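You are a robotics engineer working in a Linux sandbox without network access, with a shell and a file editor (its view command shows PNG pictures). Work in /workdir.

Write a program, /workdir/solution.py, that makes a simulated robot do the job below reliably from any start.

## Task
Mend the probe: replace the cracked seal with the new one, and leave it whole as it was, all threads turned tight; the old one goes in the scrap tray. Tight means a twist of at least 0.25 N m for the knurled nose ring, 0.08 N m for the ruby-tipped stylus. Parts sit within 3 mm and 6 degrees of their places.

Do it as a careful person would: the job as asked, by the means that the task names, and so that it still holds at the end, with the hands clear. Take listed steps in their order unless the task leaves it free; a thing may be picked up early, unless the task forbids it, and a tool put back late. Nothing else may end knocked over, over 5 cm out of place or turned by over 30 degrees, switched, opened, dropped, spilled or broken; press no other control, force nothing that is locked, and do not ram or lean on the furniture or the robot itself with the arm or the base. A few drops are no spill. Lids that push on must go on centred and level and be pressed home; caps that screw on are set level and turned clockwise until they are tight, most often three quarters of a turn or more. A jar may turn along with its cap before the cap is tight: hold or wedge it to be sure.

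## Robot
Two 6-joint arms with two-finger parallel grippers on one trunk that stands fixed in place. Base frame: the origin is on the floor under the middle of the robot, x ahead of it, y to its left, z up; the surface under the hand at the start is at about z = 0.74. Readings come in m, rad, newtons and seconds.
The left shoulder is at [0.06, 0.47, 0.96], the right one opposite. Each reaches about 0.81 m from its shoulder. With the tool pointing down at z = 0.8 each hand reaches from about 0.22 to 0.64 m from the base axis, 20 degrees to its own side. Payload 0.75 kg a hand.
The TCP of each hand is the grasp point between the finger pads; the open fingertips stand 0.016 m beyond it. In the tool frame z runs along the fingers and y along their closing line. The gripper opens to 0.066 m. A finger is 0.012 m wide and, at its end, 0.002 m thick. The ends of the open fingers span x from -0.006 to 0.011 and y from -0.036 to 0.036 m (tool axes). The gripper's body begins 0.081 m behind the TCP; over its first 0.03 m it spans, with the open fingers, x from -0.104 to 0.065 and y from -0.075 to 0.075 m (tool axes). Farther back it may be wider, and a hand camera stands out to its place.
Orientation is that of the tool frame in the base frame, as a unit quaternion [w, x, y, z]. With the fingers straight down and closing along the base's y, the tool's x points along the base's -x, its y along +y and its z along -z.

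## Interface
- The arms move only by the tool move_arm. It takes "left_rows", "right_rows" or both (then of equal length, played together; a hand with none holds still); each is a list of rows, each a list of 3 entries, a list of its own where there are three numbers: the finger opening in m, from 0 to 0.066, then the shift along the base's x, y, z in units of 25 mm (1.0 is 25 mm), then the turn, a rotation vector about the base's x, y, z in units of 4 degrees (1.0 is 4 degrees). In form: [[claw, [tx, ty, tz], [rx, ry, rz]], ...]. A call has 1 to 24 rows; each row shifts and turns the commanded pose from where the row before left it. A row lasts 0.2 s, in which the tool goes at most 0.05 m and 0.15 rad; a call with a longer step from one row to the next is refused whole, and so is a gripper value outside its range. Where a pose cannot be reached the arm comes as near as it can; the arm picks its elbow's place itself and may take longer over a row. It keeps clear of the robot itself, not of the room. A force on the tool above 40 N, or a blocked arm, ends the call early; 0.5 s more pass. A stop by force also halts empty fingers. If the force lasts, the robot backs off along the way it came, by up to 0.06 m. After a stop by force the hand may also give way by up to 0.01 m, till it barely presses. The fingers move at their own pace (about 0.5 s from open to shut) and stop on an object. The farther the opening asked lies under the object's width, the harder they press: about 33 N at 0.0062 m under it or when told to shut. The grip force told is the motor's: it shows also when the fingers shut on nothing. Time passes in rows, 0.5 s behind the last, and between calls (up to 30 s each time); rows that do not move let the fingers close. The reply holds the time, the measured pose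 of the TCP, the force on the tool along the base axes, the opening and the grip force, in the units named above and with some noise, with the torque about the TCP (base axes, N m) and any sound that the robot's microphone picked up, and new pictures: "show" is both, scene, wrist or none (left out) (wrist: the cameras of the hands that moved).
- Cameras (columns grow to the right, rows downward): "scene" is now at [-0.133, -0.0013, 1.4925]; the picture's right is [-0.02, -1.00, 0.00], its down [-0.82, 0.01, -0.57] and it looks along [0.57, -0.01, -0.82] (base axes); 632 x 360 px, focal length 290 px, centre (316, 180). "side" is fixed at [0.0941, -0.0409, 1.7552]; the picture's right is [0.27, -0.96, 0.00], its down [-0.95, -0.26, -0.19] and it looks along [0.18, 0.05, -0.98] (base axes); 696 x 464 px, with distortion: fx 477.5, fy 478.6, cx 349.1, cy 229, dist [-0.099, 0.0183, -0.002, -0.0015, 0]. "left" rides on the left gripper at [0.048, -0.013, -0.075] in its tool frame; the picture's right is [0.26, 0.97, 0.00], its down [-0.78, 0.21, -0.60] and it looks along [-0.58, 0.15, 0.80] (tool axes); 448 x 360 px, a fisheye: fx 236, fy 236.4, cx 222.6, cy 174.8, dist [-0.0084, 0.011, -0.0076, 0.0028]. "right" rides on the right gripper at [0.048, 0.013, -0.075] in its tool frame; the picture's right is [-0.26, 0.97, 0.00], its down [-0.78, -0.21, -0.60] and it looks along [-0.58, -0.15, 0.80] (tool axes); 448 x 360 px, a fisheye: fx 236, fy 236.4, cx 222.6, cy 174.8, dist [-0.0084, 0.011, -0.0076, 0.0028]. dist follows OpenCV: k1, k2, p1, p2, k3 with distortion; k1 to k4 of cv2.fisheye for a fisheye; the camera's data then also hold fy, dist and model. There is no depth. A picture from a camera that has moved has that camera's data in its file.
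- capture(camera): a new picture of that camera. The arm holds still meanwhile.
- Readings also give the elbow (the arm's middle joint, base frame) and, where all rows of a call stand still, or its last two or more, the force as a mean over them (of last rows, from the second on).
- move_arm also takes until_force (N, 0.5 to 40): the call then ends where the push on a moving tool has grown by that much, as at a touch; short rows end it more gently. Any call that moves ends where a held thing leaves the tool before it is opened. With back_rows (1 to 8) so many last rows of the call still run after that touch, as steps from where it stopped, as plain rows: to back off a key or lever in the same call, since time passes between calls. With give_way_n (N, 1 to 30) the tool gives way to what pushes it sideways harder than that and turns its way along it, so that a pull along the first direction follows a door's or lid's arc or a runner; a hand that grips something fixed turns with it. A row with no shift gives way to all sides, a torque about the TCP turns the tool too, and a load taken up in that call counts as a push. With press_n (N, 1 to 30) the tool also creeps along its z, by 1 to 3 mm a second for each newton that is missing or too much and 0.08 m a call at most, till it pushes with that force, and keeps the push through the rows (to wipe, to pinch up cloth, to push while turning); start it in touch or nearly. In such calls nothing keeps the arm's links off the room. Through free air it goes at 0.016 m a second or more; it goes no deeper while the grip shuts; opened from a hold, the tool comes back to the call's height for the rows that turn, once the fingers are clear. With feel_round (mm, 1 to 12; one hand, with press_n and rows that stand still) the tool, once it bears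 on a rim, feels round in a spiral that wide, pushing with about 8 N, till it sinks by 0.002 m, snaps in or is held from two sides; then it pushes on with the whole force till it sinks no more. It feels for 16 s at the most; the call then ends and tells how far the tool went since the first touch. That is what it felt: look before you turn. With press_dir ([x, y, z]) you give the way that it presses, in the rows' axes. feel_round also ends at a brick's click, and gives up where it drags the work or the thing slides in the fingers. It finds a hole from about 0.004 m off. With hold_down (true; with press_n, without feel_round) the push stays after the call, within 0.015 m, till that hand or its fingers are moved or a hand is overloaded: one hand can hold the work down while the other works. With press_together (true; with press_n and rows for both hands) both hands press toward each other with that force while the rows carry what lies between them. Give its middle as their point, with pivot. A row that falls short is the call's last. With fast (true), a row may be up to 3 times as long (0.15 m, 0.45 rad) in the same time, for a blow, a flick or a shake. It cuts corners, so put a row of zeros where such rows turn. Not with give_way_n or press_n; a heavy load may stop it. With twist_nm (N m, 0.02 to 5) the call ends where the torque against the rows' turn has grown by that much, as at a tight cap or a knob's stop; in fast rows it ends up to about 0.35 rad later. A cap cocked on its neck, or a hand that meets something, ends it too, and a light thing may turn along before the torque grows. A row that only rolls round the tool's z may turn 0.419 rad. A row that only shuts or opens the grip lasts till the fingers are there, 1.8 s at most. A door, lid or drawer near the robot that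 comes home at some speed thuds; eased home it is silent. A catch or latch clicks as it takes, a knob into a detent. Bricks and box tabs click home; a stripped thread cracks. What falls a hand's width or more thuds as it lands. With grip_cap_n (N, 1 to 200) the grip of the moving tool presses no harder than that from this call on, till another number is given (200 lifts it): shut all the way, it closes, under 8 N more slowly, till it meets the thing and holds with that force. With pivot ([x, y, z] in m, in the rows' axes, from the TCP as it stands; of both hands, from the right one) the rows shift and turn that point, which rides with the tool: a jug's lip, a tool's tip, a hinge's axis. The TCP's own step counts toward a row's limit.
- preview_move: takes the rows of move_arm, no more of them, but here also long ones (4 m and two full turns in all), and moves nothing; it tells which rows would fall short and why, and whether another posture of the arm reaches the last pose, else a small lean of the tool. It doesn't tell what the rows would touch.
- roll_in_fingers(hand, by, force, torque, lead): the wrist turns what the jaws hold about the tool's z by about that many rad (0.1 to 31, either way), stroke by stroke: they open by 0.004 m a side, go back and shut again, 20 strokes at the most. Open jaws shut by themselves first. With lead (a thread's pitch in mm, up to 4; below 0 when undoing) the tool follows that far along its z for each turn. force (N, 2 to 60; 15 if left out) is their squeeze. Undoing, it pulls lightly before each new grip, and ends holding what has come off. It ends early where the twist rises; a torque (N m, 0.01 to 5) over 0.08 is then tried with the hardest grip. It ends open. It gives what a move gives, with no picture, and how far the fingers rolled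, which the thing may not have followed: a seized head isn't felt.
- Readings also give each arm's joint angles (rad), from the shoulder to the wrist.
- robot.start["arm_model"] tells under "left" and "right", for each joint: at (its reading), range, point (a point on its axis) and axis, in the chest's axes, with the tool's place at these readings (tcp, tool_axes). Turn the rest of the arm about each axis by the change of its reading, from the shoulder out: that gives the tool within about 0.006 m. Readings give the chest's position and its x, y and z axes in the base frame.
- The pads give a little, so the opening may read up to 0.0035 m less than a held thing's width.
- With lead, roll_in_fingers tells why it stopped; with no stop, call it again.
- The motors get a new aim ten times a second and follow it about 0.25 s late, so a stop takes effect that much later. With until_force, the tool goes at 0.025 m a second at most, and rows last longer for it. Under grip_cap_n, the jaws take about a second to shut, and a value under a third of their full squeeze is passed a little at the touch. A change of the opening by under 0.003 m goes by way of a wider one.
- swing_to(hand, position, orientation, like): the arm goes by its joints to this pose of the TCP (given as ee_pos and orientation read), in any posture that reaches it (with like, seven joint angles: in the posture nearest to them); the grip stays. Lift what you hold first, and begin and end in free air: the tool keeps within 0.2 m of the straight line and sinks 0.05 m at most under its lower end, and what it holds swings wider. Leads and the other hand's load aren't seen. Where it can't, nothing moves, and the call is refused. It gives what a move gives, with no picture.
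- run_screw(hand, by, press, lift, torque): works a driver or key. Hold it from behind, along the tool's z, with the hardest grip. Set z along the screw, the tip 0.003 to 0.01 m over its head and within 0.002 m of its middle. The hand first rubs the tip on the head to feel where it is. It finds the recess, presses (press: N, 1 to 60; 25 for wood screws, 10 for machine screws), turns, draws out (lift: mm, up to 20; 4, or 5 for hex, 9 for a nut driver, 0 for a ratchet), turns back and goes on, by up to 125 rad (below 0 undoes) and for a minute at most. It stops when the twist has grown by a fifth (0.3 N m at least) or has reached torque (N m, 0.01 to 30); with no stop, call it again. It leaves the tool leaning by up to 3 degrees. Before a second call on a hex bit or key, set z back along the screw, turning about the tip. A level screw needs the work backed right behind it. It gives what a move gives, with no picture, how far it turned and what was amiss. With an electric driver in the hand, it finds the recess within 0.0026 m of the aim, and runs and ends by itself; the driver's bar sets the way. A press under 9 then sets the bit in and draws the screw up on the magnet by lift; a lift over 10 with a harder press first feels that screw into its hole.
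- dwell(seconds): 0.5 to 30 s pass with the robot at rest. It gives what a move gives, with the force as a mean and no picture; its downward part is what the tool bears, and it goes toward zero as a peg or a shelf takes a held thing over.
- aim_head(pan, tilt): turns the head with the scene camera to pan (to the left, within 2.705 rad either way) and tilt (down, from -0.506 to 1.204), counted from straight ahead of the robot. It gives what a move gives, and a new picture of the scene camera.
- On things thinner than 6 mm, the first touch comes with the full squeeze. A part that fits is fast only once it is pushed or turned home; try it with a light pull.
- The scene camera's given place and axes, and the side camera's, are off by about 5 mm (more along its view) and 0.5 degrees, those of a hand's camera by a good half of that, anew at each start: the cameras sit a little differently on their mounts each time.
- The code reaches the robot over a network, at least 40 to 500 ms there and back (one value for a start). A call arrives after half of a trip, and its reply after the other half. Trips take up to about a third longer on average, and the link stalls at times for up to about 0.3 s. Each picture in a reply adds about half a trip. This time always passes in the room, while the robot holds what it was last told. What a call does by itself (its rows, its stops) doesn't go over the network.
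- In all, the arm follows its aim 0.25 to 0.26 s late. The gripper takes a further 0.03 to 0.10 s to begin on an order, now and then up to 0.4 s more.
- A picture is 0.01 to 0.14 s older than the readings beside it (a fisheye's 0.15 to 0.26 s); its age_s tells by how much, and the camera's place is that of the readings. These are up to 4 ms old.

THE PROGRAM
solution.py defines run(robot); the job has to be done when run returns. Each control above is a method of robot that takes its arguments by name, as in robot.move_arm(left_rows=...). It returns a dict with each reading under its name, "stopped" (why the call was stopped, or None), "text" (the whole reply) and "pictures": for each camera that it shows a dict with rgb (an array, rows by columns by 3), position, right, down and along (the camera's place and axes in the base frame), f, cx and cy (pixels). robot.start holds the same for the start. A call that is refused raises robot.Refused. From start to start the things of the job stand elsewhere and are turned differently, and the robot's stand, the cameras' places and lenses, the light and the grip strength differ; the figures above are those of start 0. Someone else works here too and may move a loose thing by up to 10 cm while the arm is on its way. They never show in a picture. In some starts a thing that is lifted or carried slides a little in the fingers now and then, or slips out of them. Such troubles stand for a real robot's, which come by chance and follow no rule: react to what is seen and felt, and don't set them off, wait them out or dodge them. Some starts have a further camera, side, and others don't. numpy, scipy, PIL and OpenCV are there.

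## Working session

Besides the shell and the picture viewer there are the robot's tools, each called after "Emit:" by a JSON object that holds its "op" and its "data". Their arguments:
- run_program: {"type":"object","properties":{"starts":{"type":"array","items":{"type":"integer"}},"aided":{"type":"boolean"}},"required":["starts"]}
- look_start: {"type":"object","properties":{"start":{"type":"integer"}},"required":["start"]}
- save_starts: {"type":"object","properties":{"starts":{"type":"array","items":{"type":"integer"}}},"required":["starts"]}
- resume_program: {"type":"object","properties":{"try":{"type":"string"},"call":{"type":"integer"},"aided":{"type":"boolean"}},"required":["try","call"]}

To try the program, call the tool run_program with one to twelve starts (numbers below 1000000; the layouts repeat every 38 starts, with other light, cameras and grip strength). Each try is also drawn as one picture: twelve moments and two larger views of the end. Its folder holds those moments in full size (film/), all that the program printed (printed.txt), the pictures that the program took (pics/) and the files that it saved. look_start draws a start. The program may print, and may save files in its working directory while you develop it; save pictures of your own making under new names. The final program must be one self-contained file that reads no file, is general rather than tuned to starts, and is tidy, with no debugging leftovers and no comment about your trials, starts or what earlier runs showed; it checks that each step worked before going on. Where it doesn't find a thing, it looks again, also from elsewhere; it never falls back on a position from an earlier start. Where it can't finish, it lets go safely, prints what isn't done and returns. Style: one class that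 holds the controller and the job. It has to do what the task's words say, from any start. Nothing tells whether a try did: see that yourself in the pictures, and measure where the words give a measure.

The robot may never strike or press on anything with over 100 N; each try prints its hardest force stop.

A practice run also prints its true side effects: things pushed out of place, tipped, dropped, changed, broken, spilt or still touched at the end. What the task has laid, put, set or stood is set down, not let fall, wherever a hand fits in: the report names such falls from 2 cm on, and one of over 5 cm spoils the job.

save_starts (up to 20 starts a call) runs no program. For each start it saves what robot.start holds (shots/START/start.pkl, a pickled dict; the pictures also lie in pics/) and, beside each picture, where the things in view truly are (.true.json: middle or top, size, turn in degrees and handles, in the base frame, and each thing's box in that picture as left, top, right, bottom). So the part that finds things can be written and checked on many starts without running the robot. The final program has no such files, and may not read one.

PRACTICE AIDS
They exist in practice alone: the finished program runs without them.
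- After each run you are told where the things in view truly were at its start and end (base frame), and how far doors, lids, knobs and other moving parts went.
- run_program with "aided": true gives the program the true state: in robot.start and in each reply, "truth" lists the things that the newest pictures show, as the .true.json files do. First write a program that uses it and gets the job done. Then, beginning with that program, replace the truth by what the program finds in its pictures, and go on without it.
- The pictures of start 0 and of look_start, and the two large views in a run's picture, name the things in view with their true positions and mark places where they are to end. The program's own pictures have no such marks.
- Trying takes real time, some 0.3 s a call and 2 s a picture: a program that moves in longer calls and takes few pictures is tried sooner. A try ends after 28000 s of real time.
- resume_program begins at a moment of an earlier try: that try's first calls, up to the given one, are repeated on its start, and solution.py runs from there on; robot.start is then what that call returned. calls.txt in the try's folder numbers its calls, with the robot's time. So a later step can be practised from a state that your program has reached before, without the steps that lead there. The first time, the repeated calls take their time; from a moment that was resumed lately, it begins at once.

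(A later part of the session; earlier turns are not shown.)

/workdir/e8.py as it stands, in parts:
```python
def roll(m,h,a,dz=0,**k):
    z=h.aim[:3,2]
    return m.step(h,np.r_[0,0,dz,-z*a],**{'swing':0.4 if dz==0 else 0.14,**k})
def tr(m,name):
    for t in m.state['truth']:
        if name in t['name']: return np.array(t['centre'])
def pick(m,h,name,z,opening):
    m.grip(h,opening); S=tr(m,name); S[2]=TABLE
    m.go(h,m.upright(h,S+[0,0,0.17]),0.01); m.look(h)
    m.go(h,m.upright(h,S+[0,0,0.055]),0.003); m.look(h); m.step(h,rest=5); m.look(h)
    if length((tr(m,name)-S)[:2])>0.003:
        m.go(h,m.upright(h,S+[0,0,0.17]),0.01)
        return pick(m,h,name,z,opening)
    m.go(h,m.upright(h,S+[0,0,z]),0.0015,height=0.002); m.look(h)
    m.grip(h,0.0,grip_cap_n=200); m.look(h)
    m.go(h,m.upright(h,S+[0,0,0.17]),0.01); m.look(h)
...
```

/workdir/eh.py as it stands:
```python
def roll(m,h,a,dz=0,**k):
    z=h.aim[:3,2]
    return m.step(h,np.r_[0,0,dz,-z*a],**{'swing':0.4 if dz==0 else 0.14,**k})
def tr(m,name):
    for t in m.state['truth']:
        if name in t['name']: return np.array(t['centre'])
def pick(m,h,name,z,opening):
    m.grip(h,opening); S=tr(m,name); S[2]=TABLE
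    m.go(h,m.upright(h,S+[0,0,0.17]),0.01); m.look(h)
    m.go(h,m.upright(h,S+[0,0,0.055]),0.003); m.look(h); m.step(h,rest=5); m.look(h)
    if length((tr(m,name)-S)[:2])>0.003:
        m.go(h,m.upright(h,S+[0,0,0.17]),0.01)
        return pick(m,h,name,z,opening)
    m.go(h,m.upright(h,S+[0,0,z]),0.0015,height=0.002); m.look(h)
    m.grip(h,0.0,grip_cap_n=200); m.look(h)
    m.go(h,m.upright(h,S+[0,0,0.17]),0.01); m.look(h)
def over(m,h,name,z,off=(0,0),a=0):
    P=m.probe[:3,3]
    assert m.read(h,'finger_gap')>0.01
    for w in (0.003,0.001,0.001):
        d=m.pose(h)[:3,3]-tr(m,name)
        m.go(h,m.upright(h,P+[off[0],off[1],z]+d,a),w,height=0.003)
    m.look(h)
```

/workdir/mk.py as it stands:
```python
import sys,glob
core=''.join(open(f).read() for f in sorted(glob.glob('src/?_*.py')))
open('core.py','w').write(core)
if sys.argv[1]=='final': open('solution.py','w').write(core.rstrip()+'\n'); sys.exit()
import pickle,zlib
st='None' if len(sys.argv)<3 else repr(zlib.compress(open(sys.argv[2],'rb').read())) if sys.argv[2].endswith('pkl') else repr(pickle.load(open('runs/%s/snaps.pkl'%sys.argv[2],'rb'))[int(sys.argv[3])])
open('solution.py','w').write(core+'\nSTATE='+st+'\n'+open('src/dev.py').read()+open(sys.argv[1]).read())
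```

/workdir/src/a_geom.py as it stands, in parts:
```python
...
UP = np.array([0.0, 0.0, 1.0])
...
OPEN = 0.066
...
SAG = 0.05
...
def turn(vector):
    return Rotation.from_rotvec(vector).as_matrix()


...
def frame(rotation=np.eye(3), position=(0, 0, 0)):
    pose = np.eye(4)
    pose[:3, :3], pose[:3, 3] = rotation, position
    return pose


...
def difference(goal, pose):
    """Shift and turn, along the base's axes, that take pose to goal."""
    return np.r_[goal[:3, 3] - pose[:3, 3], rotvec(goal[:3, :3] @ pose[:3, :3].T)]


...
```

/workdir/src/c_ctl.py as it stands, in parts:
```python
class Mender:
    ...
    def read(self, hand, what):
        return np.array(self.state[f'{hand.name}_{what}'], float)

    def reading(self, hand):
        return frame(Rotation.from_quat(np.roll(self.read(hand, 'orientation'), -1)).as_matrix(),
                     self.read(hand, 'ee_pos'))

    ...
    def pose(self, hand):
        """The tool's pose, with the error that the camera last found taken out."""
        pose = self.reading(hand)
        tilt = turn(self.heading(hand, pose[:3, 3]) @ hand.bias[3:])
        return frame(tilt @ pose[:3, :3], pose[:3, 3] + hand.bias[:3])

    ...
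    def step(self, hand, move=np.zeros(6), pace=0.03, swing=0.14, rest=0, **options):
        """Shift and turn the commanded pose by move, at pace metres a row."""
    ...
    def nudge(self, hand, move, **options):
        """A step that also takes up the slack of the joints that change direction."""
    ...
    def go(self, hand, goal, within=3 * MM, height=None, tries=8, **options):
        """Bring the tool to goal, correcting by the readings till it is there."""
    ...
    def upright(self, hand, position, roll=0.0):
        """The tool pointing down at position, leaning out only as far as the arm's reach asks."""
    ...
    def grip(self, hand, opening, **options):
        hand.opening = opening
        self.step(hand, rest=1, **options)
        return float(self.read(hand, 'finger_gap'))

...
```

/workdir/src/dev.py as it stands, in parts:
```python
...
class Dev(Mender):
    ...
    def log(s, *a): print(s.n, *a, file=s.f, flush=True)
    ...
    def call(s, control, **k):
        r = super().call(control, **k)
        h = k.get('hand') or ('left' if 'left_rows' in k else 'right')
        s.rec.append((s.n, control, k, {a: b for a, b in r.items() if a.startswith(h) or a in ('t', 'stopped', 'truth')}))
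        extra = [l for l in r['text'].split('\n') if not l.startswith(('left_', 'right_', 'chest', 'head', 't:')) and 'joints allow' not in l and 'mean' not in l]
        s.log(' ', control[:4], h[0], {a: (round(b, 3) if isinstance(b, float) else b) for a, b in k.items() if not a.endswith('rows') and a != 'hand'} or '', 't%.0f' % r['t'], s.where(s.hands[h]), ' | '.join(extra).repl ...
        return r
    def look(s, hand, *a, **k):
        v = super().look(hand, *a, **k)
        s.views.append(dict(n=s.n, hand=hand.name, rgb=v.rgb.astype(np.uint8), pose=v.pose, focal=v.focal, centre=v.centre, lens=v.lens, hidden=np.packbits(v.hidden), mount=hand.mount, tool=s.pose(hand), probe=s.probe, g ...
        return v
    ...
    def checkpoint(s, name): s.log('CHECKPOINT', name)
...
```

```bash
cd /workdir; sed -e 's/  */ /g; s/\[ /[/g; s/move l//; s/grip_cap_n/cap/' runs/017_start0/log.txt | cut -c1-300 | head -130
```

```text
318  t333 p[-0.6 0.9 124. ] tilt[-0.2 0.3] q6 2.72 gap 48.3/33N F[-5 5 0] T[-0.11 -0.05 0.12] <knu[-1 2 118] y62 t1>
319  {'press_n': 4, 'feel_round': 4} t352 p[0.2 -0.6 104.5] tilt[0.4 0.8] q6 2.71 gap 47.9/33N F[0 2 7] T[0.08 0.54 -0.17] the left tool went since the first touch: [0.0, -0.0002, -0.0021] <knu[0 0 100] y61 t0>
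321  {'cap': 8} t353 p[0.1 -0.7 104.4] tilt[0.5 0.9] q6 2.72 gap 48.6/9N F[-5 9 6] T[0.06 0.22 -0.1 ] 
322  {'press_n': 3} t357 p[11.5 -5.3 92.1] tilt[3. 2.7] q6 -2.62 gap 44.5/6N F[19 -18 0] T[0.07 -0.12 0.5 ] <knu[0 0 100] y105 t0>
323  t358 p[-2.4 -5.7 90.8] tilt[1.5 4.2] q6 -2.64 gap 58.8/0N F[5 -6 0] T[-0.06 -0.11 0.06] 
324  t360 p[-5.6 -13.8 84.4] tilt[3.5 -1.1] q6 -0.56 gap 58.8/0N F[-7 10 1] T[0.16 0.01 0.1 ] stops so far: 1, the hardest at 40 N | stopped in row 7 (left hand): the force on the tool passed its limit at 40 N (the readings are from after the stop); RESET <knu[0 0 100] y117 t0>
325  t364 p[-19.6 -9.9 85.7] tilt[-2.4 0.7] q6 -2.24 gap 61.9/1N F[1 2 0] T[-0.11 -0.01 -0.08] stops so far: 2, the hardest at 40 N | stopped in row 14 (left hand): the force on the tool passed its limit at 40 N (the readings are from after the stop); RESET <knu[0 0 99] y71 t0>
326  {'cap': 8} t370 p[-18.9 -2. 84.4] tilt[-3.2 1.7] q6 -2.23 gap 44.9/6N F[0 1 6] T[0.09 0.09 0.21] stops so far: 2, the hardest at 40 N 
327  t371 p[-13.2 12.3 81.9] tilt[-3.9 3.7] q6 -3.04 gap 42.8/9N F[-6 13 9] T[0.21 -0.3 0.73] left OOR: row 3 (row 3: joint 6 at its end (1 is at the shoulder); short by 0.001 m and 0.332 rad) | stops so far: 2, the hardest at 40 N <knu[0 0 99] y35 t0>
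328  t372 p[-13.4 4.6 82.1] tilt[-3.2 2.3] q6 -3.05 gap 58.5/2N F[-4 11 2] T[0.23 0.13 0.36] stops so far: 2, the hardest at 40 N 
329  t376 p[-17.8 -22.5 81.3] tilt[-2.5 -1. ] q6 2.29 gap 60.5/9N F[25 -29 -8] T[0.39 0.58 -0.83] stops so far: 2, the hardest at 40 N <knu[0 0 99] y-170 t0>
330  t377 p[-10. -13. 82.6] tilt[-1.4 -0.9] q6 2.39 gap 63.2/0N F[-10 11 2] T[-0.08 -0.1 0.09] stops so far: 3, the hardest at 40 N | stopped in row 3 (left hand): the force on the tool passed its limit at 40 N (the readings are from after the stop); RESET <knu[0 0 99] y-135 t0>
331  {'cap': 8} t382 p[-0.9 -13.8 82.6] tilt[-0.5 -1.8] q6 2.38 gap 43.2/8N F[-1 5 -5] T[-0.21 -0.26 -0.11] stops so far: 3, the hardest at 40 N 
332  t386 p[7.7 -6.7 78.7] tilt[-0.2 -1.9] q6 -3.01 gap 45.6/6N F[8 -4 -6] T[-0.33 -0.21 0.29] stops so far: 3, the hardest at 40 N <knu[0 0 98] y-24 t0>
333  t388 p[0. -7.8 77. ] tilt[-0.9 -1.1] q6 -3.02 gap 59.2/2N F[3 1 -4] T[-0.22 -0.12 -0.02] stops so far: 3, the hardest at 40 N 
334  t391 p[-10.4 -16.3 79.5] tilt[-1.6 -1.1] q6 2.36 gap 59.2/2N F[2 0 -3] T[0.15 0.11 -0.25] stops so far: 3, the hardest at 40 N <knu[0 0 98] y7 t0>
335  t392 p[2.9 -6.1 73.9] tilt[-0.7 0.3] q6 2.72 gap 58.5/0N F[-10 11 2] T[-0.12 -0.06 -0.09] stops so far: 3, the hardest at 40 N <knu[0 0 98] y21 t0>
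336  t393 p[8.7 -9.8 82.1] tilt[0.1 -0.2] q6 2.72 gap 58.5/0N F[-6 5 1] T[0.02 0.1 0.11] stops so far: 3, the hardest at 40 N 
337  t394 p[9.6 -9.7 80.1] tilt[0.3 -0.4] q6 2.72 gap 58.5/0N F[6 -8 0] T[0.07 0.07 0.1 ] stops so far: 3, the hardest at 40 N 
338  t394 p[6.7 -5. 71.7] tilt[-0.2 0.3] q6 2.72 gap 58.5/0N F[11 -13 -3] T[0.15 0.04 0.1 ] stops so far: 3, the hardest at 40 N 
339  t395 p[7.2 -4.8 74.3] tilt[-0.3 0.1] q6 2.71 gap 58.5/0N F[-2 1 -6] T[-0.04 -0.17 0.13] stops so far: 3, the hardest at 40 N 
340  t396 p[7.7 -6. 77. ] tilt[-0.2 0. ] q6 2.71 gap 58.5/0N F[-1 2 -4] T[-0.07 -0.11 0.05] stops so far: 3, the hardest at 40 N 
341  {'cap': 8} t398 p[2.8 -8.9 77.6] tilt[-0.6 0.1] q6 2.71 gap 45.9/10N F[2 -6 0] T[0.19 -0.06 0.09] stops so far: 3, the hardest at 40 N 
342  t400 p[-11.5 -15.6 79.6] tilt[-1.6 0.8] q6 1.83 gap 41.8/8N F[-14 8 -2] T[-0.41 -0.48 0.46] stops so far: 3, the hardest at 40 N <knu[0 0 98] y0 t0>
343  t401 p[-11.7 -15.7 79.6] tilt[-1.7 0.8] q6 1.83 gap 41.5/8N F[-15 10 -1] T[-0.47 -0.33 0.5 ] stops so far: 3, the hardest at 40 N 
344  t402 p[-12.9 -16.2 79.9] tilt[-2. 0.7] q6 1.77 gap 41.8/8N F[-12 4 -1] T[-0.41 -0.26 0.52] stops so far: 3, the hardest at 40 N 
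345  t404 p[-14. -16.9 79.9] tilt[-2.2 0.6] q6 1.73 gap 42.2/9N F[-11 3 1] T[-0.35 -0.49 0.58] stops so far: 3, the hardest at 40 N 
346  t405 p[-15.6 -17.4 80. ] tilt[-2.5 0.6] q6 1.68 gap 42.2/9N F[-16 8 -1] T[-0.44 -0.54 0.63] stops so far: 3, the hardest at 40 N 
347  t406 p[-17. -17.7 80. ] tilt[-2.8 0.6] q6 1.63 gap 42.2/10N F[-17 9 1] T[-0.42 -0.52 0.64] stops so far: 3, the hardest at 40 N 
347 CHECKPOINT ring
348  t408 p[2.8 -10.2 80.1] tilt[-0.9 -0.5] q6 1.61 gap 66.0/0N F[-4 2 -6] T[-0.2 -0.11 0.24] stops so far: 3, the hardest at 40 N 
350  t409 p[4.8 -5.1 92.8] tilt[-2. 1.2] q6 1.61 gap 66.0/0N F[-3 4 0] T[-0.1 -0.06 -0.03] stops so far: 4, the hardest at 42 N | stopped in row 2 (left hand): the force on the tool passed its limit at 42 N (the readings are from after the stop); RESET 
351  t412 p[-0.5 -0.5 164.9] tilt[-1.3 0.5] q6 0.02 gap 66.0/0N F[1 -1 -5] T[-0.04 -0.16 0.1 ] stops so far: 4, the hardest at 42 N 
353  t413 p[-79.1 38.4 175.7] tilt[0.1 -0.3] q6 0.01 gap 66.0/0N F[8 -9 0] T[0.12 0.03 0.08] stops so far: 4, the hardest at 42 N 
355  t416 p[-80.6 39. 176.4] tilt[0.3 -0.3] q6 0.00 gap 39.4/0N F[4 -6 -2] T[-0.07 -0.09 0.13] stops so far: 4, the hardest at 42 N 
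356  t417 p[-121.3 50. 170.1] tilt[-0.3 -0. ] q6 0.00 gap 39.4/0N F[6 -9 -1] T[0.09 0.02 -0.03] stops so far: 4, the hardest at 42 N 
358  t418 p[-122.7 50.4 54. ] tilt[0.1 -0.1] q6 -0.01 gap 39.4/0N F[1 -2 3] T[0.08 0. 0.1 ] stops so far: 4, the hardest at 42 N 
359  t419 p[-119.9 48. 54.2] tilt[-0.1 0. ] q6 -0.01 gap 39.4/0N F[-6 7 2] T[-0.05 -0.08 0.09] stops so far: 4, the hardest at 42 N 
361  t421 p[-119.2 47.7 54.4] tilt[-0. -0.] q6 -0.01 gap 39.4/0N F[-4 6 2] T[-0.07 -0.08 0.05] stops so far: 4, the hardest at 42 N 
363  t422 p[-118.4 47.6 18.5] tilt[0.1 0. ] q6 -0.02 gap 39.4/0N F[2 -2 4] T[0.05 0.01 0.06] stops so far: 4, the hardest at 42 N 
364  t423 p[-120.1 47.9 17.1] tilt[-0.3 0. ] q6 -0.04 gap 39.4/0N F[4 -7 -3] T[0.13 0.03 0.08] stops so far: 4, the hardest at 42 N 
366  {'cap': 200} t424 p[-120.1 47.9 16.9] tilt[-0.2 -0.2] q6 -0.04 gap 16.7/33N F[4 -7 0] T[0.13 0.06 0.03] stops so far: 4, the hardest at 42 N <rub[-121 49 26] y137 t0>
368  t426 p[-116.7 46.7 171.2] tilt[0.2 0.1] q6 0.01 gap 16.7/33N F[0 1 -6] T[-0.11 -0.01 -0.06] stops so far: 4, the hardest at 42 N <rub[-116 48 180] y139 t1>
370  t431 p[-0.1 -1.2 177.1] tilt[0.1 -0.7] q6 2.72 gap 16.7/33N F[-7 8 0] T[0.05 0. -0.14] stops so far: 4, the hardest at 42 N <rub[0 -1 186] y-58 t1>
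371 truth <rub[1 -1 186] y-58 t1>
372  t432 p[1.7 0.6 164.8] tilt[0.3 -0.6] q6 2.72 gap 16.7/33N F[1 -1 4] T[0.02 0.1 -0.11] stops so far: 4, the hardest at 42 N <rub[2 1 173] y-58 t1>
373  t433 p[2.1 2.1 151.8] tilt[0.4 -0.1] q6 2.72 gap 16.7/33N F[1 -1 3] T[0.03 0.11 -0.1 ] stops so far: 4, the hardest at 42 N <rub[2 3 160] y-58 t1>
374  t434 p[1.4 1.5 143.3] tilt[-0.1 0.1] q6 2.73 gap 16.7/33N F[2 -2 2] T[0.14 0.04 -0.01] stops so far: 4, the hardest at 42 N <rub[2 2 152] y-58 t1>
375  t434 p[1.3 1.3 137.6] tilt[-0.1 0.1] q6 2.73 gap 16.7/33N F[1 -1 3] T[0.08 0.08 0.03] stops so far: 4, the hardest at 42 N <rub[2 2 146] y-58 t1>
376 CHECKPOINT b
377  {'press_n': 4, 'feel_round': 4} t452 p[-0.5 -0.2 129.5] tilt[1.5 -1. ] q6 2.74 gap 16.7/33N F[16 -12 7] T[0.16 0.25 -0.01] the left tool went since the first touch: [-0.0003, 0.0001, -0.0009] | stops so far: 4, the hardest at 42 N <rub[0 0 139] y-59 t0>
379  {'cap': 12} t453 p[-0.5 -0.2 129.5] tilt[1.6 -1. ] q6 2.74 gap 17.0/15N F[15 -13 7] T[0.1 0.13 0.07] stops so far: 4, the hardest at 42 N 
380  {'press_n': 3} t458 p[0. -0.1 128.3] tilt[1.7 -1.4] q6 -2.65 gap 17.0/13N F[5 -1 5] T[-0.09 -0.06 0.16] stops so far: 4, the hardest at 42 N <rub[0 0 138] y-8 t0>
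381  t459 p[-5.5 0.3 126.2] tilt[1.1 -0.4] q6 -2.66 gap 27.9/0N F[4 0 7] T[0.01 -0.06 0.06] stops so far: 4, the hardest at 42 N <knu[0 0 98] y8 t0>
382  t462 p[-5.1 0.5 127. ] tilt[1.3 -0.6] q6 2.73 gap 27.2/0N F[5 0 8] T[-0.09 -0.06 -0.08] stops so far: 4, the hardest at 42 N <knu[0 0 99] y-124 t0> <rub[0 0 138] y29 t0>
383  t463 p[-5.1 -1.9 129.4] tilt[-0.5 0.4] q6 2.73 gap 27.9/0N F[-9 11 -1] T[-0.05 -0.08 0.13] stops so far: 4, the hardest at 42 N 
384  t464 p[-3.5 -4.3 130.1] tilt[-0.2 -0.4] q6 2.72 gap 27.9/0N F[-2 0 2] T[0.1 0. 0.08] stops so far: 4, the hardest at 42 N 
385  t465 p[-1.4 -2. 127.3] tilt[-0.3 -0.2] q6 2.71 gap 27.9/0N F[3 -5 2] T[0.15 0.06 0.05] stops so far: 4, the hardest at 42 N 
386  t465 p[-1.3 -1.8 127.1] tilt[-0.3 -0.4] q6 2.71 gap 27.9/0N F[6 -8 4] T[0.15 0. 0.11] stops so far: 4, the hardest at 42 N 
387  t466 p[-1.2 -1.8 127.1] tilt[-0.3 -0.4] q6 2.71 gap 27.9/0N F[6 -9 4] T[0.16 0.01 0.08] stops so far: 4, the hardest at 42 N 
388  t467 p[-1.1 -1.7 127.2] tilt[-0.4 -0.4] q6 2.71 gap 27.5/0N F[1 -5 3] T[0.02 -0.15 0.13] stops so far: 4, the hardest at 42 N 
389  {'cap': 12} t469 p[0.1 -0.4 127.1] tilt[-0.4 -0.5] q6 2.70 gap 17.0/10N F[4 -7 3] T[0.03 0.16 0.09] stops so far: 4, the hardest at 42 N 
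390  t473 p[0.5 -0.4 126.8] tilt[-0.5 -0.6] q6 -2.69 gap 17.0/10N F[3 -6 2] T[0.02 0.16 0.12] stops so far: 4, the hardest at 42 N <knu[0 0 98] y83 t0> <rub[0 0 138] y81 t0>
391  t474 p[1.8 1. 126.8] tilt[-0.4 -0.3] q6 -2.70 gap 27.9/0N F[2 -3 1] T[-0.08 -0.01 0.15] stops so far: 4, the hardest at 42 N <knu[0 0 98] y85 t0> <rub[0 0 138] y80 t0>
392  t477 p[4.8 6.7 126.5] tilt[-0.6 0. ] q6 2.68 gap 29.6/5N F[-1 2 4] T[0.02 0.09 -0.16] stops so far: 4, the hardest at 42 N <knu[0 0 99] y165 t0> <rub[0 0 138] y148 t0>
393  t478 p[-1.3 -8. 132.8] tilt[0.8 -0.9] q6 2.74 gap 27.9/0N F[-8 10 0] T[0.08 0.04 -0.09] stops so far: 4, the hardest at 42 N <rub[0 0 138] y151 t0>
394  t479 p[0.6 -0.8 130.6] tilt[0. -0.] q6 2.73 gap 27.9/0N F[0 -2 2] T[-0.07 -0.04 0.11] stops so far: 4, the hardest at 42 N 
395  t480 p[0.1 0.3 128.8] tilt[-0.1 0.2] q6 2.73 gap 27.9/0N F[0 0 3] T[0.07 0.08 0.11] stops so far: 4, the hardest at 42 N 
396  t480 p[0.4 0.2 127. ] tilt[-0.2 0.3] q6 2.73 gap 27.9/0N F[0 0 3] T[0.13 0.08 0.13] stops so far: 4, the hardest at 42 N 
397  {'cap': 12} t482 p[0.1 -0.3 126.8] tilt[-0.2 0. ] q6 2.72 gap 17.0/10N F[-2 1 3] T[-0.03 -0.2 0.12] stops so far: 4, the hardest at 42 N <rub[0 0 138] y152 t0>
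398  t486 p[0.1 -0.3 126.4] tilt[-0.3 -0.2] q6 -2.67 gap 17.0/10N F[0 -2 3] T[0.21 -0.02 0.14] stops so far: 4, the hardest at 42 N <knu[0 0 98] y-43 t0> <rub[0 0 137] y-157 t0>
399  t487 p[0.1 0. 126.4] tilt[-0.4 -0.2] q6 -2.68 gap 27.9/0N F[1 -3 3] T[0.04 0. 0.08] stops so far: 4, the hardest at 42 N <knu[0 0 98] y-42 t0> <rub[0 0 137] y-158 t0>
400  t490 p[4.2 3. 126.7] tilt[0.2 0. ] q6 2.70 gap 27.9/0N F[6 -6 6] T[0.1 0.08 -0.15] stops so far: 4, the hardest at 42 N <knu[0 0 99] y138 t0> <rub[0 0 137] y-126 t0>
401  t491 p[3.4 2.3 126.8] tilt[0. 0.1] q6 2.74 gap 28.2/1N F[-7 12 2] T[-0.07 -0.14 -0.12] stops so far: 4, the hardest at 42 N <knu[0 0 99] y139 t0>
402  t492 p[1. -0.3 126.7] tilt[0.2 0.2] q6 2.72 gap 28.2/1N F[6 -3 4] T[0.1 0.05 0.18] stops so far: 4, the hardest at 42 N <knu[0 0 99] y137 t0>
403  {'cap': 12} t494 p[0.2 -1.3 126.7] tilt[0.2 -0.2] q6 2.72 gap 17.0/10N F[3 0 4] T[0.07 -0.16 0.05] stops so far: 4, the hardest at 42 N <rub[0 0 137] y-125 t0>
404  t497 p[0.8 -0.8 126.2] tilt[0.1 -0.4] q6 -2.68 gap 17.0/9N F[5 -3 3] T[0.16 0.07 0.12] stops so far: 4, the hardest at 42 N <knu[0 0 98] y-54 t0> <rub[0 0 137] y-69 t0>
405  t498 p[-5. -3.7 126.2] tilt[-0.3 -0.2] q6 -2.69 gap 27.9/0N F[0 1 4] T[-0.04 -0.06 0.12] stops so far: 4, the hardest at 42 N <knu[0 0 98] y-53 t0> <rub[0 0 137] y-68 t0>
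406  t501 p[0.8 0.3 126.4] tilt[0.3 -0.1] q6 2.70 gap 27.5/0N F[9 -5 6] T[-0.01 0.07 -0.15] stops so far: 4, the hardest at 42 N <knu[0 0 99] y99 t0> <rub[0 0 137] y-5 t0>
407  t502 p[-3.8 -7.7 132.3] tilt[0.4 -0.9] q6 2.74 gap 27.9/0N F[-8 11 0] T[-0.04 -0.09 -0.09] stops so far: 4, the hardest at 42 N 
408  t503 p[-0.7 -3.2 128.7] tilt[0. -0.] q6 2.72 gap 27.9/0N F[-6 6 1] T[-0.07 0.02 0.12] stops so far: 4, the hardest at 42 N 
409  t504 p[1.6 -1.3 128.8] tilt[0.1 -0.1] q6 2.72 gap 27.9/0N F[0 -2 3] T[0.05 0.1 0.12] stops so far: 4, the hardest at 42 N 
410  t504 p[1.5 -1.2 126.6] tilt[0.1 -0.1] q6 2.72 gap 27.9/0N F[3 -4 3] T[0.06 0.09 0.11] stops so far: 4, the hardest at 42 N 
411  {'cap': 12} t507 p[0.4 -1.5 126.7] tilt[-0.1 -0.2] q6 2.71 gap 17.0/10N F[6 -9 7] T[0.21 0.09 0.16] stops so far: 4, the hardest at 42 N <rub[0 0 137] y-3 t0>
412  t508 p[-0.5 -1.3 126.4] tilt[-0.3 -0.2] q6 1.82 gap 17.0/10N F[2 -5 7] T[0.16 0.03 0.13] stops so far: 4, the hardest at 42 N <knu[0 0 98] y77 t0> <rub[0 0 137] y-54 t0>
413  t510 p[-1.1 -0.2 126.6] tilt[-0.4 -0.1] q6 0.92 gap 17.0/10N F[-6 4 2] T[0.01 -0.14 0.14] stops so far: 4, the hardest at 42 N <knu[0 0 98] y47 t0> <rub[0 0 137] y-105 t0>
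414  t511 p[-0.5 0.6 126.3] tilt[-0.5 -0. ] q6 0.02 gap 17.0/10N F[-12 12 2] T[0.06 -0.17 0.13] stops so far: 4, the hardest at 42 N <knu[0 0 98] y9 t0> <rub[0 0 137] y-156 t0>
415  t513 p[0.3 0.8 126.5] tilt[-0.6 0. ] q6 -0.88 gap 17.0/10N F[-10 9 1] T[0.04 -0.05 0.18] stops so far: 4, the hardest at 42 N <knu[0 0 98] y-25 t0> <rub[0 0 137] y153 t0>
416  t515 p[1.5 0.3 126.2] tilt[-0.7 0.1] q6 -1.78 gap 17.0/9N F[-2 0 3] T[0.12 0.15 0.15] stops so far: 4, the hardest at 42 N <knu[0 0 98] y-62 t0> <rub[0 0 136] y101 t0>
417  t516 p[1.4 -0.9 126.3] tilt[-0.4 0.1] q6 -2.67 gap 17.0/11N F[-1 0 3] T[0.12 0.09 0.1 ] stops so far: 4, the hardest at 42 N <knu[0 0 98] y-85 t0> <rub[0 0 136] y50 t0>
418  t517 p[1.1 -1.8 126.2] tilt[-0.3 -0.1] q6 -2.68 gap 27.9/0N F[5 -6 6] T[0.15 0.06 0.02] stops so far: 4, the hardest at 42 N <knu[0 0 98] y-83 t0>
419  t521 p[4.6 2.4 126.6] tilt[-0. 0.] q6 2.70 gap 28.2/1N F[-2 3 3] T[0.04 -0.08 -0.15] stops so far: 4, the hardest at 42 N <knu[0 0 99] y98 t0> <rub[0 0 136] y100 t0>
420  t521 p[-1.4 -3.7 126.6] tilt[0.2 -0.1] q6 2.74 gap 27.9/0N F[-4 4 1] T[0.05 -0.02 -0.11] stops so far: 4, the hardest at 42 N 
421  t522 p[-1. -3.8 126.6] tilt[0.1 -0.1] q6 2.72 gap 27.9/0N F[-10 10 0] T[-0.05 -0.06 0.11] stops so far: 4, the hardest at 42 N 
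422  t523 p[3.1 -0.7 126.7] tilt[0.1 -0.1] q6 2.72 gap 27.9/0N F[-9 10 0] T[-0.08 0.04 0.1 ] stops so far: 4, the hardest at 42 N 
423  {'cap': 12} t525 p[0.6 -1.9 126.7] tilt[-0.4 -0.1] q6 2.71 gap 17.3/10N F[-1 -1 4] T[0.13 0.08 -0.02] stops so far: 4, the hardest at 42 N <rub[0 0 136] y102 t0>
424  t526 p[-0.5 -1.8 126.5] tilt[-0.7 -0.1] q6 1.81 gap 17.3/10N F[3 -6 7] T[0.33 0.07 0.16] stops so far: 4, the hardest at 42 N <knu[0 0 98] y68 t0> <rub[0 0 136] y50 t0>
425  t528 p[-0.8 -0.5 126.4] tilt[-0.9 -0.1] q6 0.91 gap 17.3/10N F[-8 6 3] T[0.01 -0.11 0.16] stops so far: 4, the hardest at 42 N <knu[0 0 98] y52 t0> <rub[0 0 136] y-6 t0>
426  t530 p[0.7 -0.5 126.7] tilt[-0.8 -0.4] q6 0.01 gap 17.3/10N F[-3 2 3] T[0.29 0.1 0.13] stops so far: 4, the hardest at 42 N <knu[0 0 98] y16 t0> <rub[0 0 136] y-47 t0>
427  t532 p[0.4 -0.5 126.8] tilt[-1.1 -0.2] q6 -0.89 gap 17.3/9N F[-13 12 1] T[-0.1 -0.07 0.21] stops so far: 4, the hardest at 42 N <knu[0 0 98] y7 t0> <rub[0 0 136] y-52 t0>
428  t533 p[-0.9 -1.1 126.8] tilt[-1. 0.2] q6 -1.79 gap 17.0/10N F[-8 6 3] T[-0.01 -0.01 0.17] stops so far: 4, the hardest at 42 N 
429  t535 p[4.9 -2.5 126.4] tilt[0.1 -0.5] q6 -2.69 gap 16.0/10N F[-2 0 0] T[-0.12 -0.23 0.07] stops so far: 4, the hardest at 42 N 
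430  t536 p[4.5 -1.1 126.7] tilt[-0.2 -0.2] q6 -2.69 gap 27.9/0N F[4 -6 4] T[0.1 0.09 0.11] stops so far: 4, the hardest at 42 N 
431  t540 p[5.1 4.5 126.4] tilt[-0.5 0.4] q6 2.69 gap 29.6/5N F[-1 4 4] T[0.15 0.1 -0.21] stops so far: 4, the hardest at 42 N <knu[0 0 98] y90 t0> <rub[0 0 136] y90 t0>
432  t541 p[6.8 -8.5 133.7] tilt[1. -1.1] q6 2.73 gap 28.2/0N F[-10 12 1] T[0.04 0.15 -0.13] stops so far: 4, the hardest at 42 N <rub[0 0 136] y91 t0>
433  t542 p[6.4 -5.2 129. ] tilt[0.8 -0.6] q6 2.73 gap 28.2/0N F[1 -4 2] T[-0.08 -0.08 0.11] stops so far: 4, the hardest at 42 N 
434  t542 p[5.8 -3.5 126.5] tilt[0.7 -0.5] q6 2.73 gap 28.2/0N F[8 -11 5] T[0.12 0.08 0.07] stops so far: 4, the hardest at 42 N 
435  t544 p[5.4 -3.5 126.5] tilt[0.5 -0.6] q6 2.68 gap 27.9/0N F[5 -6 4] T[0.01 -0.01 0.12] stops so far: 4, the hardest at 42 N 
436  t545 p[5.3 -3.7 126.6] tilt[0.5 -0.6] q6 2.63 gap 28.2/0N F[0 -2 2] T[-0.09 0.03 0.15] stops so far: 4, the hardest at 42 N 
437  t546 p[4.9 -3.8 126.7] tilt[0.5 -0.6] q6 2.58 gap 27.9/0N F[0 0 2] T[-0.11 -0.08 0.15] stops so far: 4, the hardest at 42 N 
438  t548 p[4.7 -3.9 126.6] tilt[0.5 -0.7] q6 2.53 gap 28.2/0N F[6 -9 4] T[0.06 0.17 0.16] stops so far: 4, the hardest at 42 N 
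438 CHECKPOINT stylus
439  {'cap': 18} t550 p[0.4 -5.2 126.7] tilt[-0. -0.5] q6 2.52 gap 16.0/15N F[-8 6 1] T[-0.2 -0.08 0.04] stops so far: 4, the hardest at 42 N <knu[0 0 98] y89 t0> <rub[0 0 136] y95 t0>
440  t551 p[-0.4 -5.3 126.7] tilt[0.1 -0.4] q6 2.38 gap 16.0/16N F[0 -4 4] T[-0.12 0.06 0.17] stops so far: 4, the hardest at 42 N <rub[0 0 136] y87 t0>
441  {'cap': 25} t552 p[-0.5 -5.3 126.7] tilt[0.1 -0.6] q6 2.37 gap 15.6/32N F[5 -9 5] T[0.2 0.01 0.13] stops so far: 4, the hardest at 42 N 
442  t554 p[-1. -5.1 126.4] tilt[0.1 -0.5] q6 2.24 gap 15.6/32N F[2 -6 6] T[-0.05 0.18 0.16] stops so far: 4, the hardest at 42 N <rub[0 0 136] y79 t0>
443  {'cap': 200} t555 p[-1. -5.1 126.4] tilt[0.1 -0.5] q6 2.24 gap 15.6/33N F[2 -7 4] T[0.07 0.24 0.13] stops so far: 4, the hardest at 42 N 
444  t557 p[-1.8 -4.9 126.4] tilt[-0. -0.6] q6 2.08 gap 15.6/32N F[4 -9 6] T[0.25 0.16 0.15] stops so far: 4, the hardest at 42 N <rub[0 0 136] y70 t0>
445  t558 p[3.7 0.1 125.9] tilt[0.1 -0.2] q6 2.07 gap 66.0/0N F[-3 4 1] T[0.12 0.09 0.12] stops so far: 4, the hardest at 42 N <knu[0 0 98] y88 t0>
446  t562 p[-0.4 -1.3 131.9] tilt[-1.2 -0.4] q6 0.01 gap 66.0/0N F[-2 1 -2] T[-0.01 -0.04 0.1 ] stops so far: 4, the hardest at 42 N 
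447  t563 p[2.1 0. 131.4] tilt[0.3 -0.4] q6 0.01 gap 66.0/0N F[12 -13 -1] T[0.06 0.09 -0.11] stops so far: 4, the hardest at 42 N 
448  t563 p[0.5 0.6 131.8] tilt[0.4 -0.5] q6 0.01 gap 66.0/0N F[10 -13 -1] T[0.03 0.12 -0.13] stops so far: 4, the hardest at 42 N 
449  t564 p[-0.4 0. 106.7] tilt[0.2 -0.1] q6 0.02 gap 66.0/0N F[1 0 3] T[0.08 0.06 -0.09] stops so far: 4, the hardest at 42 N 
450  {'cap': 12} t566 p[-1.2 1.2 103.4] tilt[-0. 0.4] q6 0.02 gap 48.3/10N F[6 -6 6] T[0.15 0.23 -0.09] stops so far: 4, the hardest at 42 N 
451  t569 p[-0.9 1.6 103.4] tilt[-0. 0.5] q6 -0.26 gap 48.3/10N F[-8 9 1] T[-0.08 -0.26 0.23] stops so far: 4, the hardest at 42 N <knu[0 0 98] y71 t0>
452  {'cap': 18} t570 p[-0.9 1.6 103.4] tilt[0.1 0.4] q6 -0.27 gap 48.3/16N F[-4 5 1] T[-0.02 -0.13 0.02] stops so far: 4, the hardest at 42 N 
453  t573 p[-0.3 1.7 103.2] tilt[0. 0.4] q6 -0.56 gap 48.3/16N F[-5 9 0] T[-0.08 -0.25 0.16] stops so far: 4, the hardest at 42 N <knu[0 0 98] y54 t0>
454  {'cap': 25} t574 p[-0.3 1.7 103.1] tilt[0. 0.4] q6 -0.56 gap 47.9/25N F[-5 6 1] T[-0.07 -0.18 0.13] stops so far: 4, the hardest at 42 N 
455  t577 p[0.3 2.1 103.5] tilt[0.2 0.5] q6 -0.86 gap 47.9/25N F[-1 4 1] T[0.14 0.08 0.14] stops so far: 4, the hardest at 42 N <knu[0 0 98] y37 t0>
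456  {'cap': 200} t578 p[0.3 2. 103.5] tilt[0.1 0.4] q6 -0.86 gap 47.9/33N F[1 0 2] T[0.19 0.15 0.13] stops so far: 4, the hardest at 42 N 
```

```bash
cd /workdir && python3 - <<'E'
s=open('src/dev.py').read()
s=s.replace("and 'mean' not in l]","and 'mean' not in l and 'stops so far' not in l]")
open('src/dev.py','w').write(s)
E
cat > lg.sh <<'E'
#!/bin/bash
# lg.sh run from to width
awk -v a=${2:-0} -v b=${3:-99999} '($1+0>=a && $1+0<=b) || ($1+0==0 && a>0 && b==99999)' runs/$1/log.txt | sed -e 's/  */ /g; s/\[ /[/g; s/ \]/]/g; s/move //; s/grip_cap_n/cap/; s/the [a-z]* tool went since the first touch/went/; s/(left hand)//; s/(right hand)//; s/(the readings are from after the stop)//' -e "s/'//g" | cut -c1-${4:-260}
E
chmod +x lg.sh
cat eh.py > e8.py; cat >> e8.py <<'E'
def relax(m,h):
    r=m.reading(h); p=m.pose(h)
    R=turn(np.cross(p[:3,2],-UP))@r[:3,:3]
    sag=SAG*np.cross(r[:3,3]-h.shoulder,UP)
    R=turn(sag*0.7)@R
    try:
        m.call('swing_to',hand=h.name,position=(r[:3,3]+[0,0,0.006]).tolist(),orientation=np.roll(Rotation.from_matrix(R).as_quat(),1).tolist(),like=m.read(h,'joint angles').tolist())
        h.aim=frame(R)
    except m.robot.Refused as e:
        m.log('REFUSED',e)
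        m.step(h,[0,0,-0.004,0,0,0],pace=0.001,until_force=0.5)
def screw(m,h,n,opening):
    for k in range(n):
        m.grip(h,0.0)
        if k==0: roll(m,h,-2.7,press_n=3,swing=0.3); relax(m,h); roll(m,h,-2.7)
        elif k<n-2: roll(m,h,-5.4)
        else:
            for i in range(6):
                roll(m,h,-0.9,swing=0.2)
                if m.read(h,'ft_torque')[2]>0.24: return
        G=m.pose(h); G=m.upright(h,G[:3,3],2.7)
        m.grip(h,opening); roll(m,h,5.4); m.go(h,G,0.002)
def experiment(m):
    P=m.probe[:3,3]
    h,o=m.hands['left'],m.hands['right']
    m.nudge(h,np.r_[0.002,0,-0.012,0,0,0])
    m.step(h,rest=8,press_n=4,feel_round=4); relax(m,h)
    screw(m,h,5,OPEN)
    m.step(h,rest=3)
    for i in range(3):
        roll(m,h,-0.05,rest=3)
    m.checkpoint('ring')
    m.grip(h,OPEN); m.look(h)
    m.nudge(h,np.r_[0,0,0.05,0,0,0])
    m.go(h,m.upright(h,P+[0,0,0.17]),0.01)
    m.go(h,m.upright(h,P+[-0.08,0.04,0.17]),0.01); m.look(h)
    pick(m,h,'stylus',0.019,0.04)
    m.go(h,m.upright(h,P+[0,0,0.18],2.7),0.003)
    d=m.pose(h)[:3,3]-tr(m,'stylus')
    for z in (0.17,0.16,0.153,0.147):
        m.nudge(h,difference(m.upright(h,P+[0.001,0.001,z]+d,2.7),m.pose(h)))
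    m.look(h)
    m.checkpoint('b')
    m.step(h,rest=8,press_n=4,feel_round=4); m.step(h,[0,0,-0.004,0,0,0],pace=0.001,until_force=0.5); relax(m,h)
    screw(m,h,6,0.036)
    for i in range(4):
        roll(m,h,-0.05,rest=3)
    m.checkpoint('stylus')
    roll(m,h,-0.5,swing=0.1)
    for i in range(8):
        roll(m,h,0.02,rest=1)
E
python3 mk.py e8.py 014_start0 317
```

```text
(no output)
```

Emit:
{"op": "resume_program", "data": {"try": "014_start0", "call": 317, "aided": true}}

```text
start 0: the program ran to its end; ended at 512 s after 119 calls; force stops 0; side effects: tp stylus is still touched; picture: runs/018_start0/film.png
truly, at the start (base frame, m): new seal middle [0.358, 0.166, 0.745], turned -85.0 degrees; knurled nose ring middle [0.41, 0.05, 0.837], turned -90.0 degrees; ruby-tipped stylus middle [0.41, 0.05, 0.876], turned -90.0 degrees; scrap top [0.261, -0.204, 0.744], turned -116.0 degrees; scrap tray middle [0.261, -0.204, 0.754], turned -116.0 degrees; leaflet middle [0.623, -0.042, 0.873], turned -96.0 degrees
truly, at the end (base frame, m): knurled nose ring middle [0.41, 0.05, 0.837], turned 44.0 degrees; ruby-tipped stylus middle [0.41, 0.05, 0.876], turned -54.0 degrees; cracked seal middle [0.364, -0.088, 0.745], turned -104.0 degrees; scrap top [0.261, -0.204, 0.744], turned -116.0 degrees; leaflet middle [0.623, -0.042, 0.873], turned -96.0 degrees; scrap tray middle [0.261, -0.204, 0.754], turned -116.0 degrees
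```

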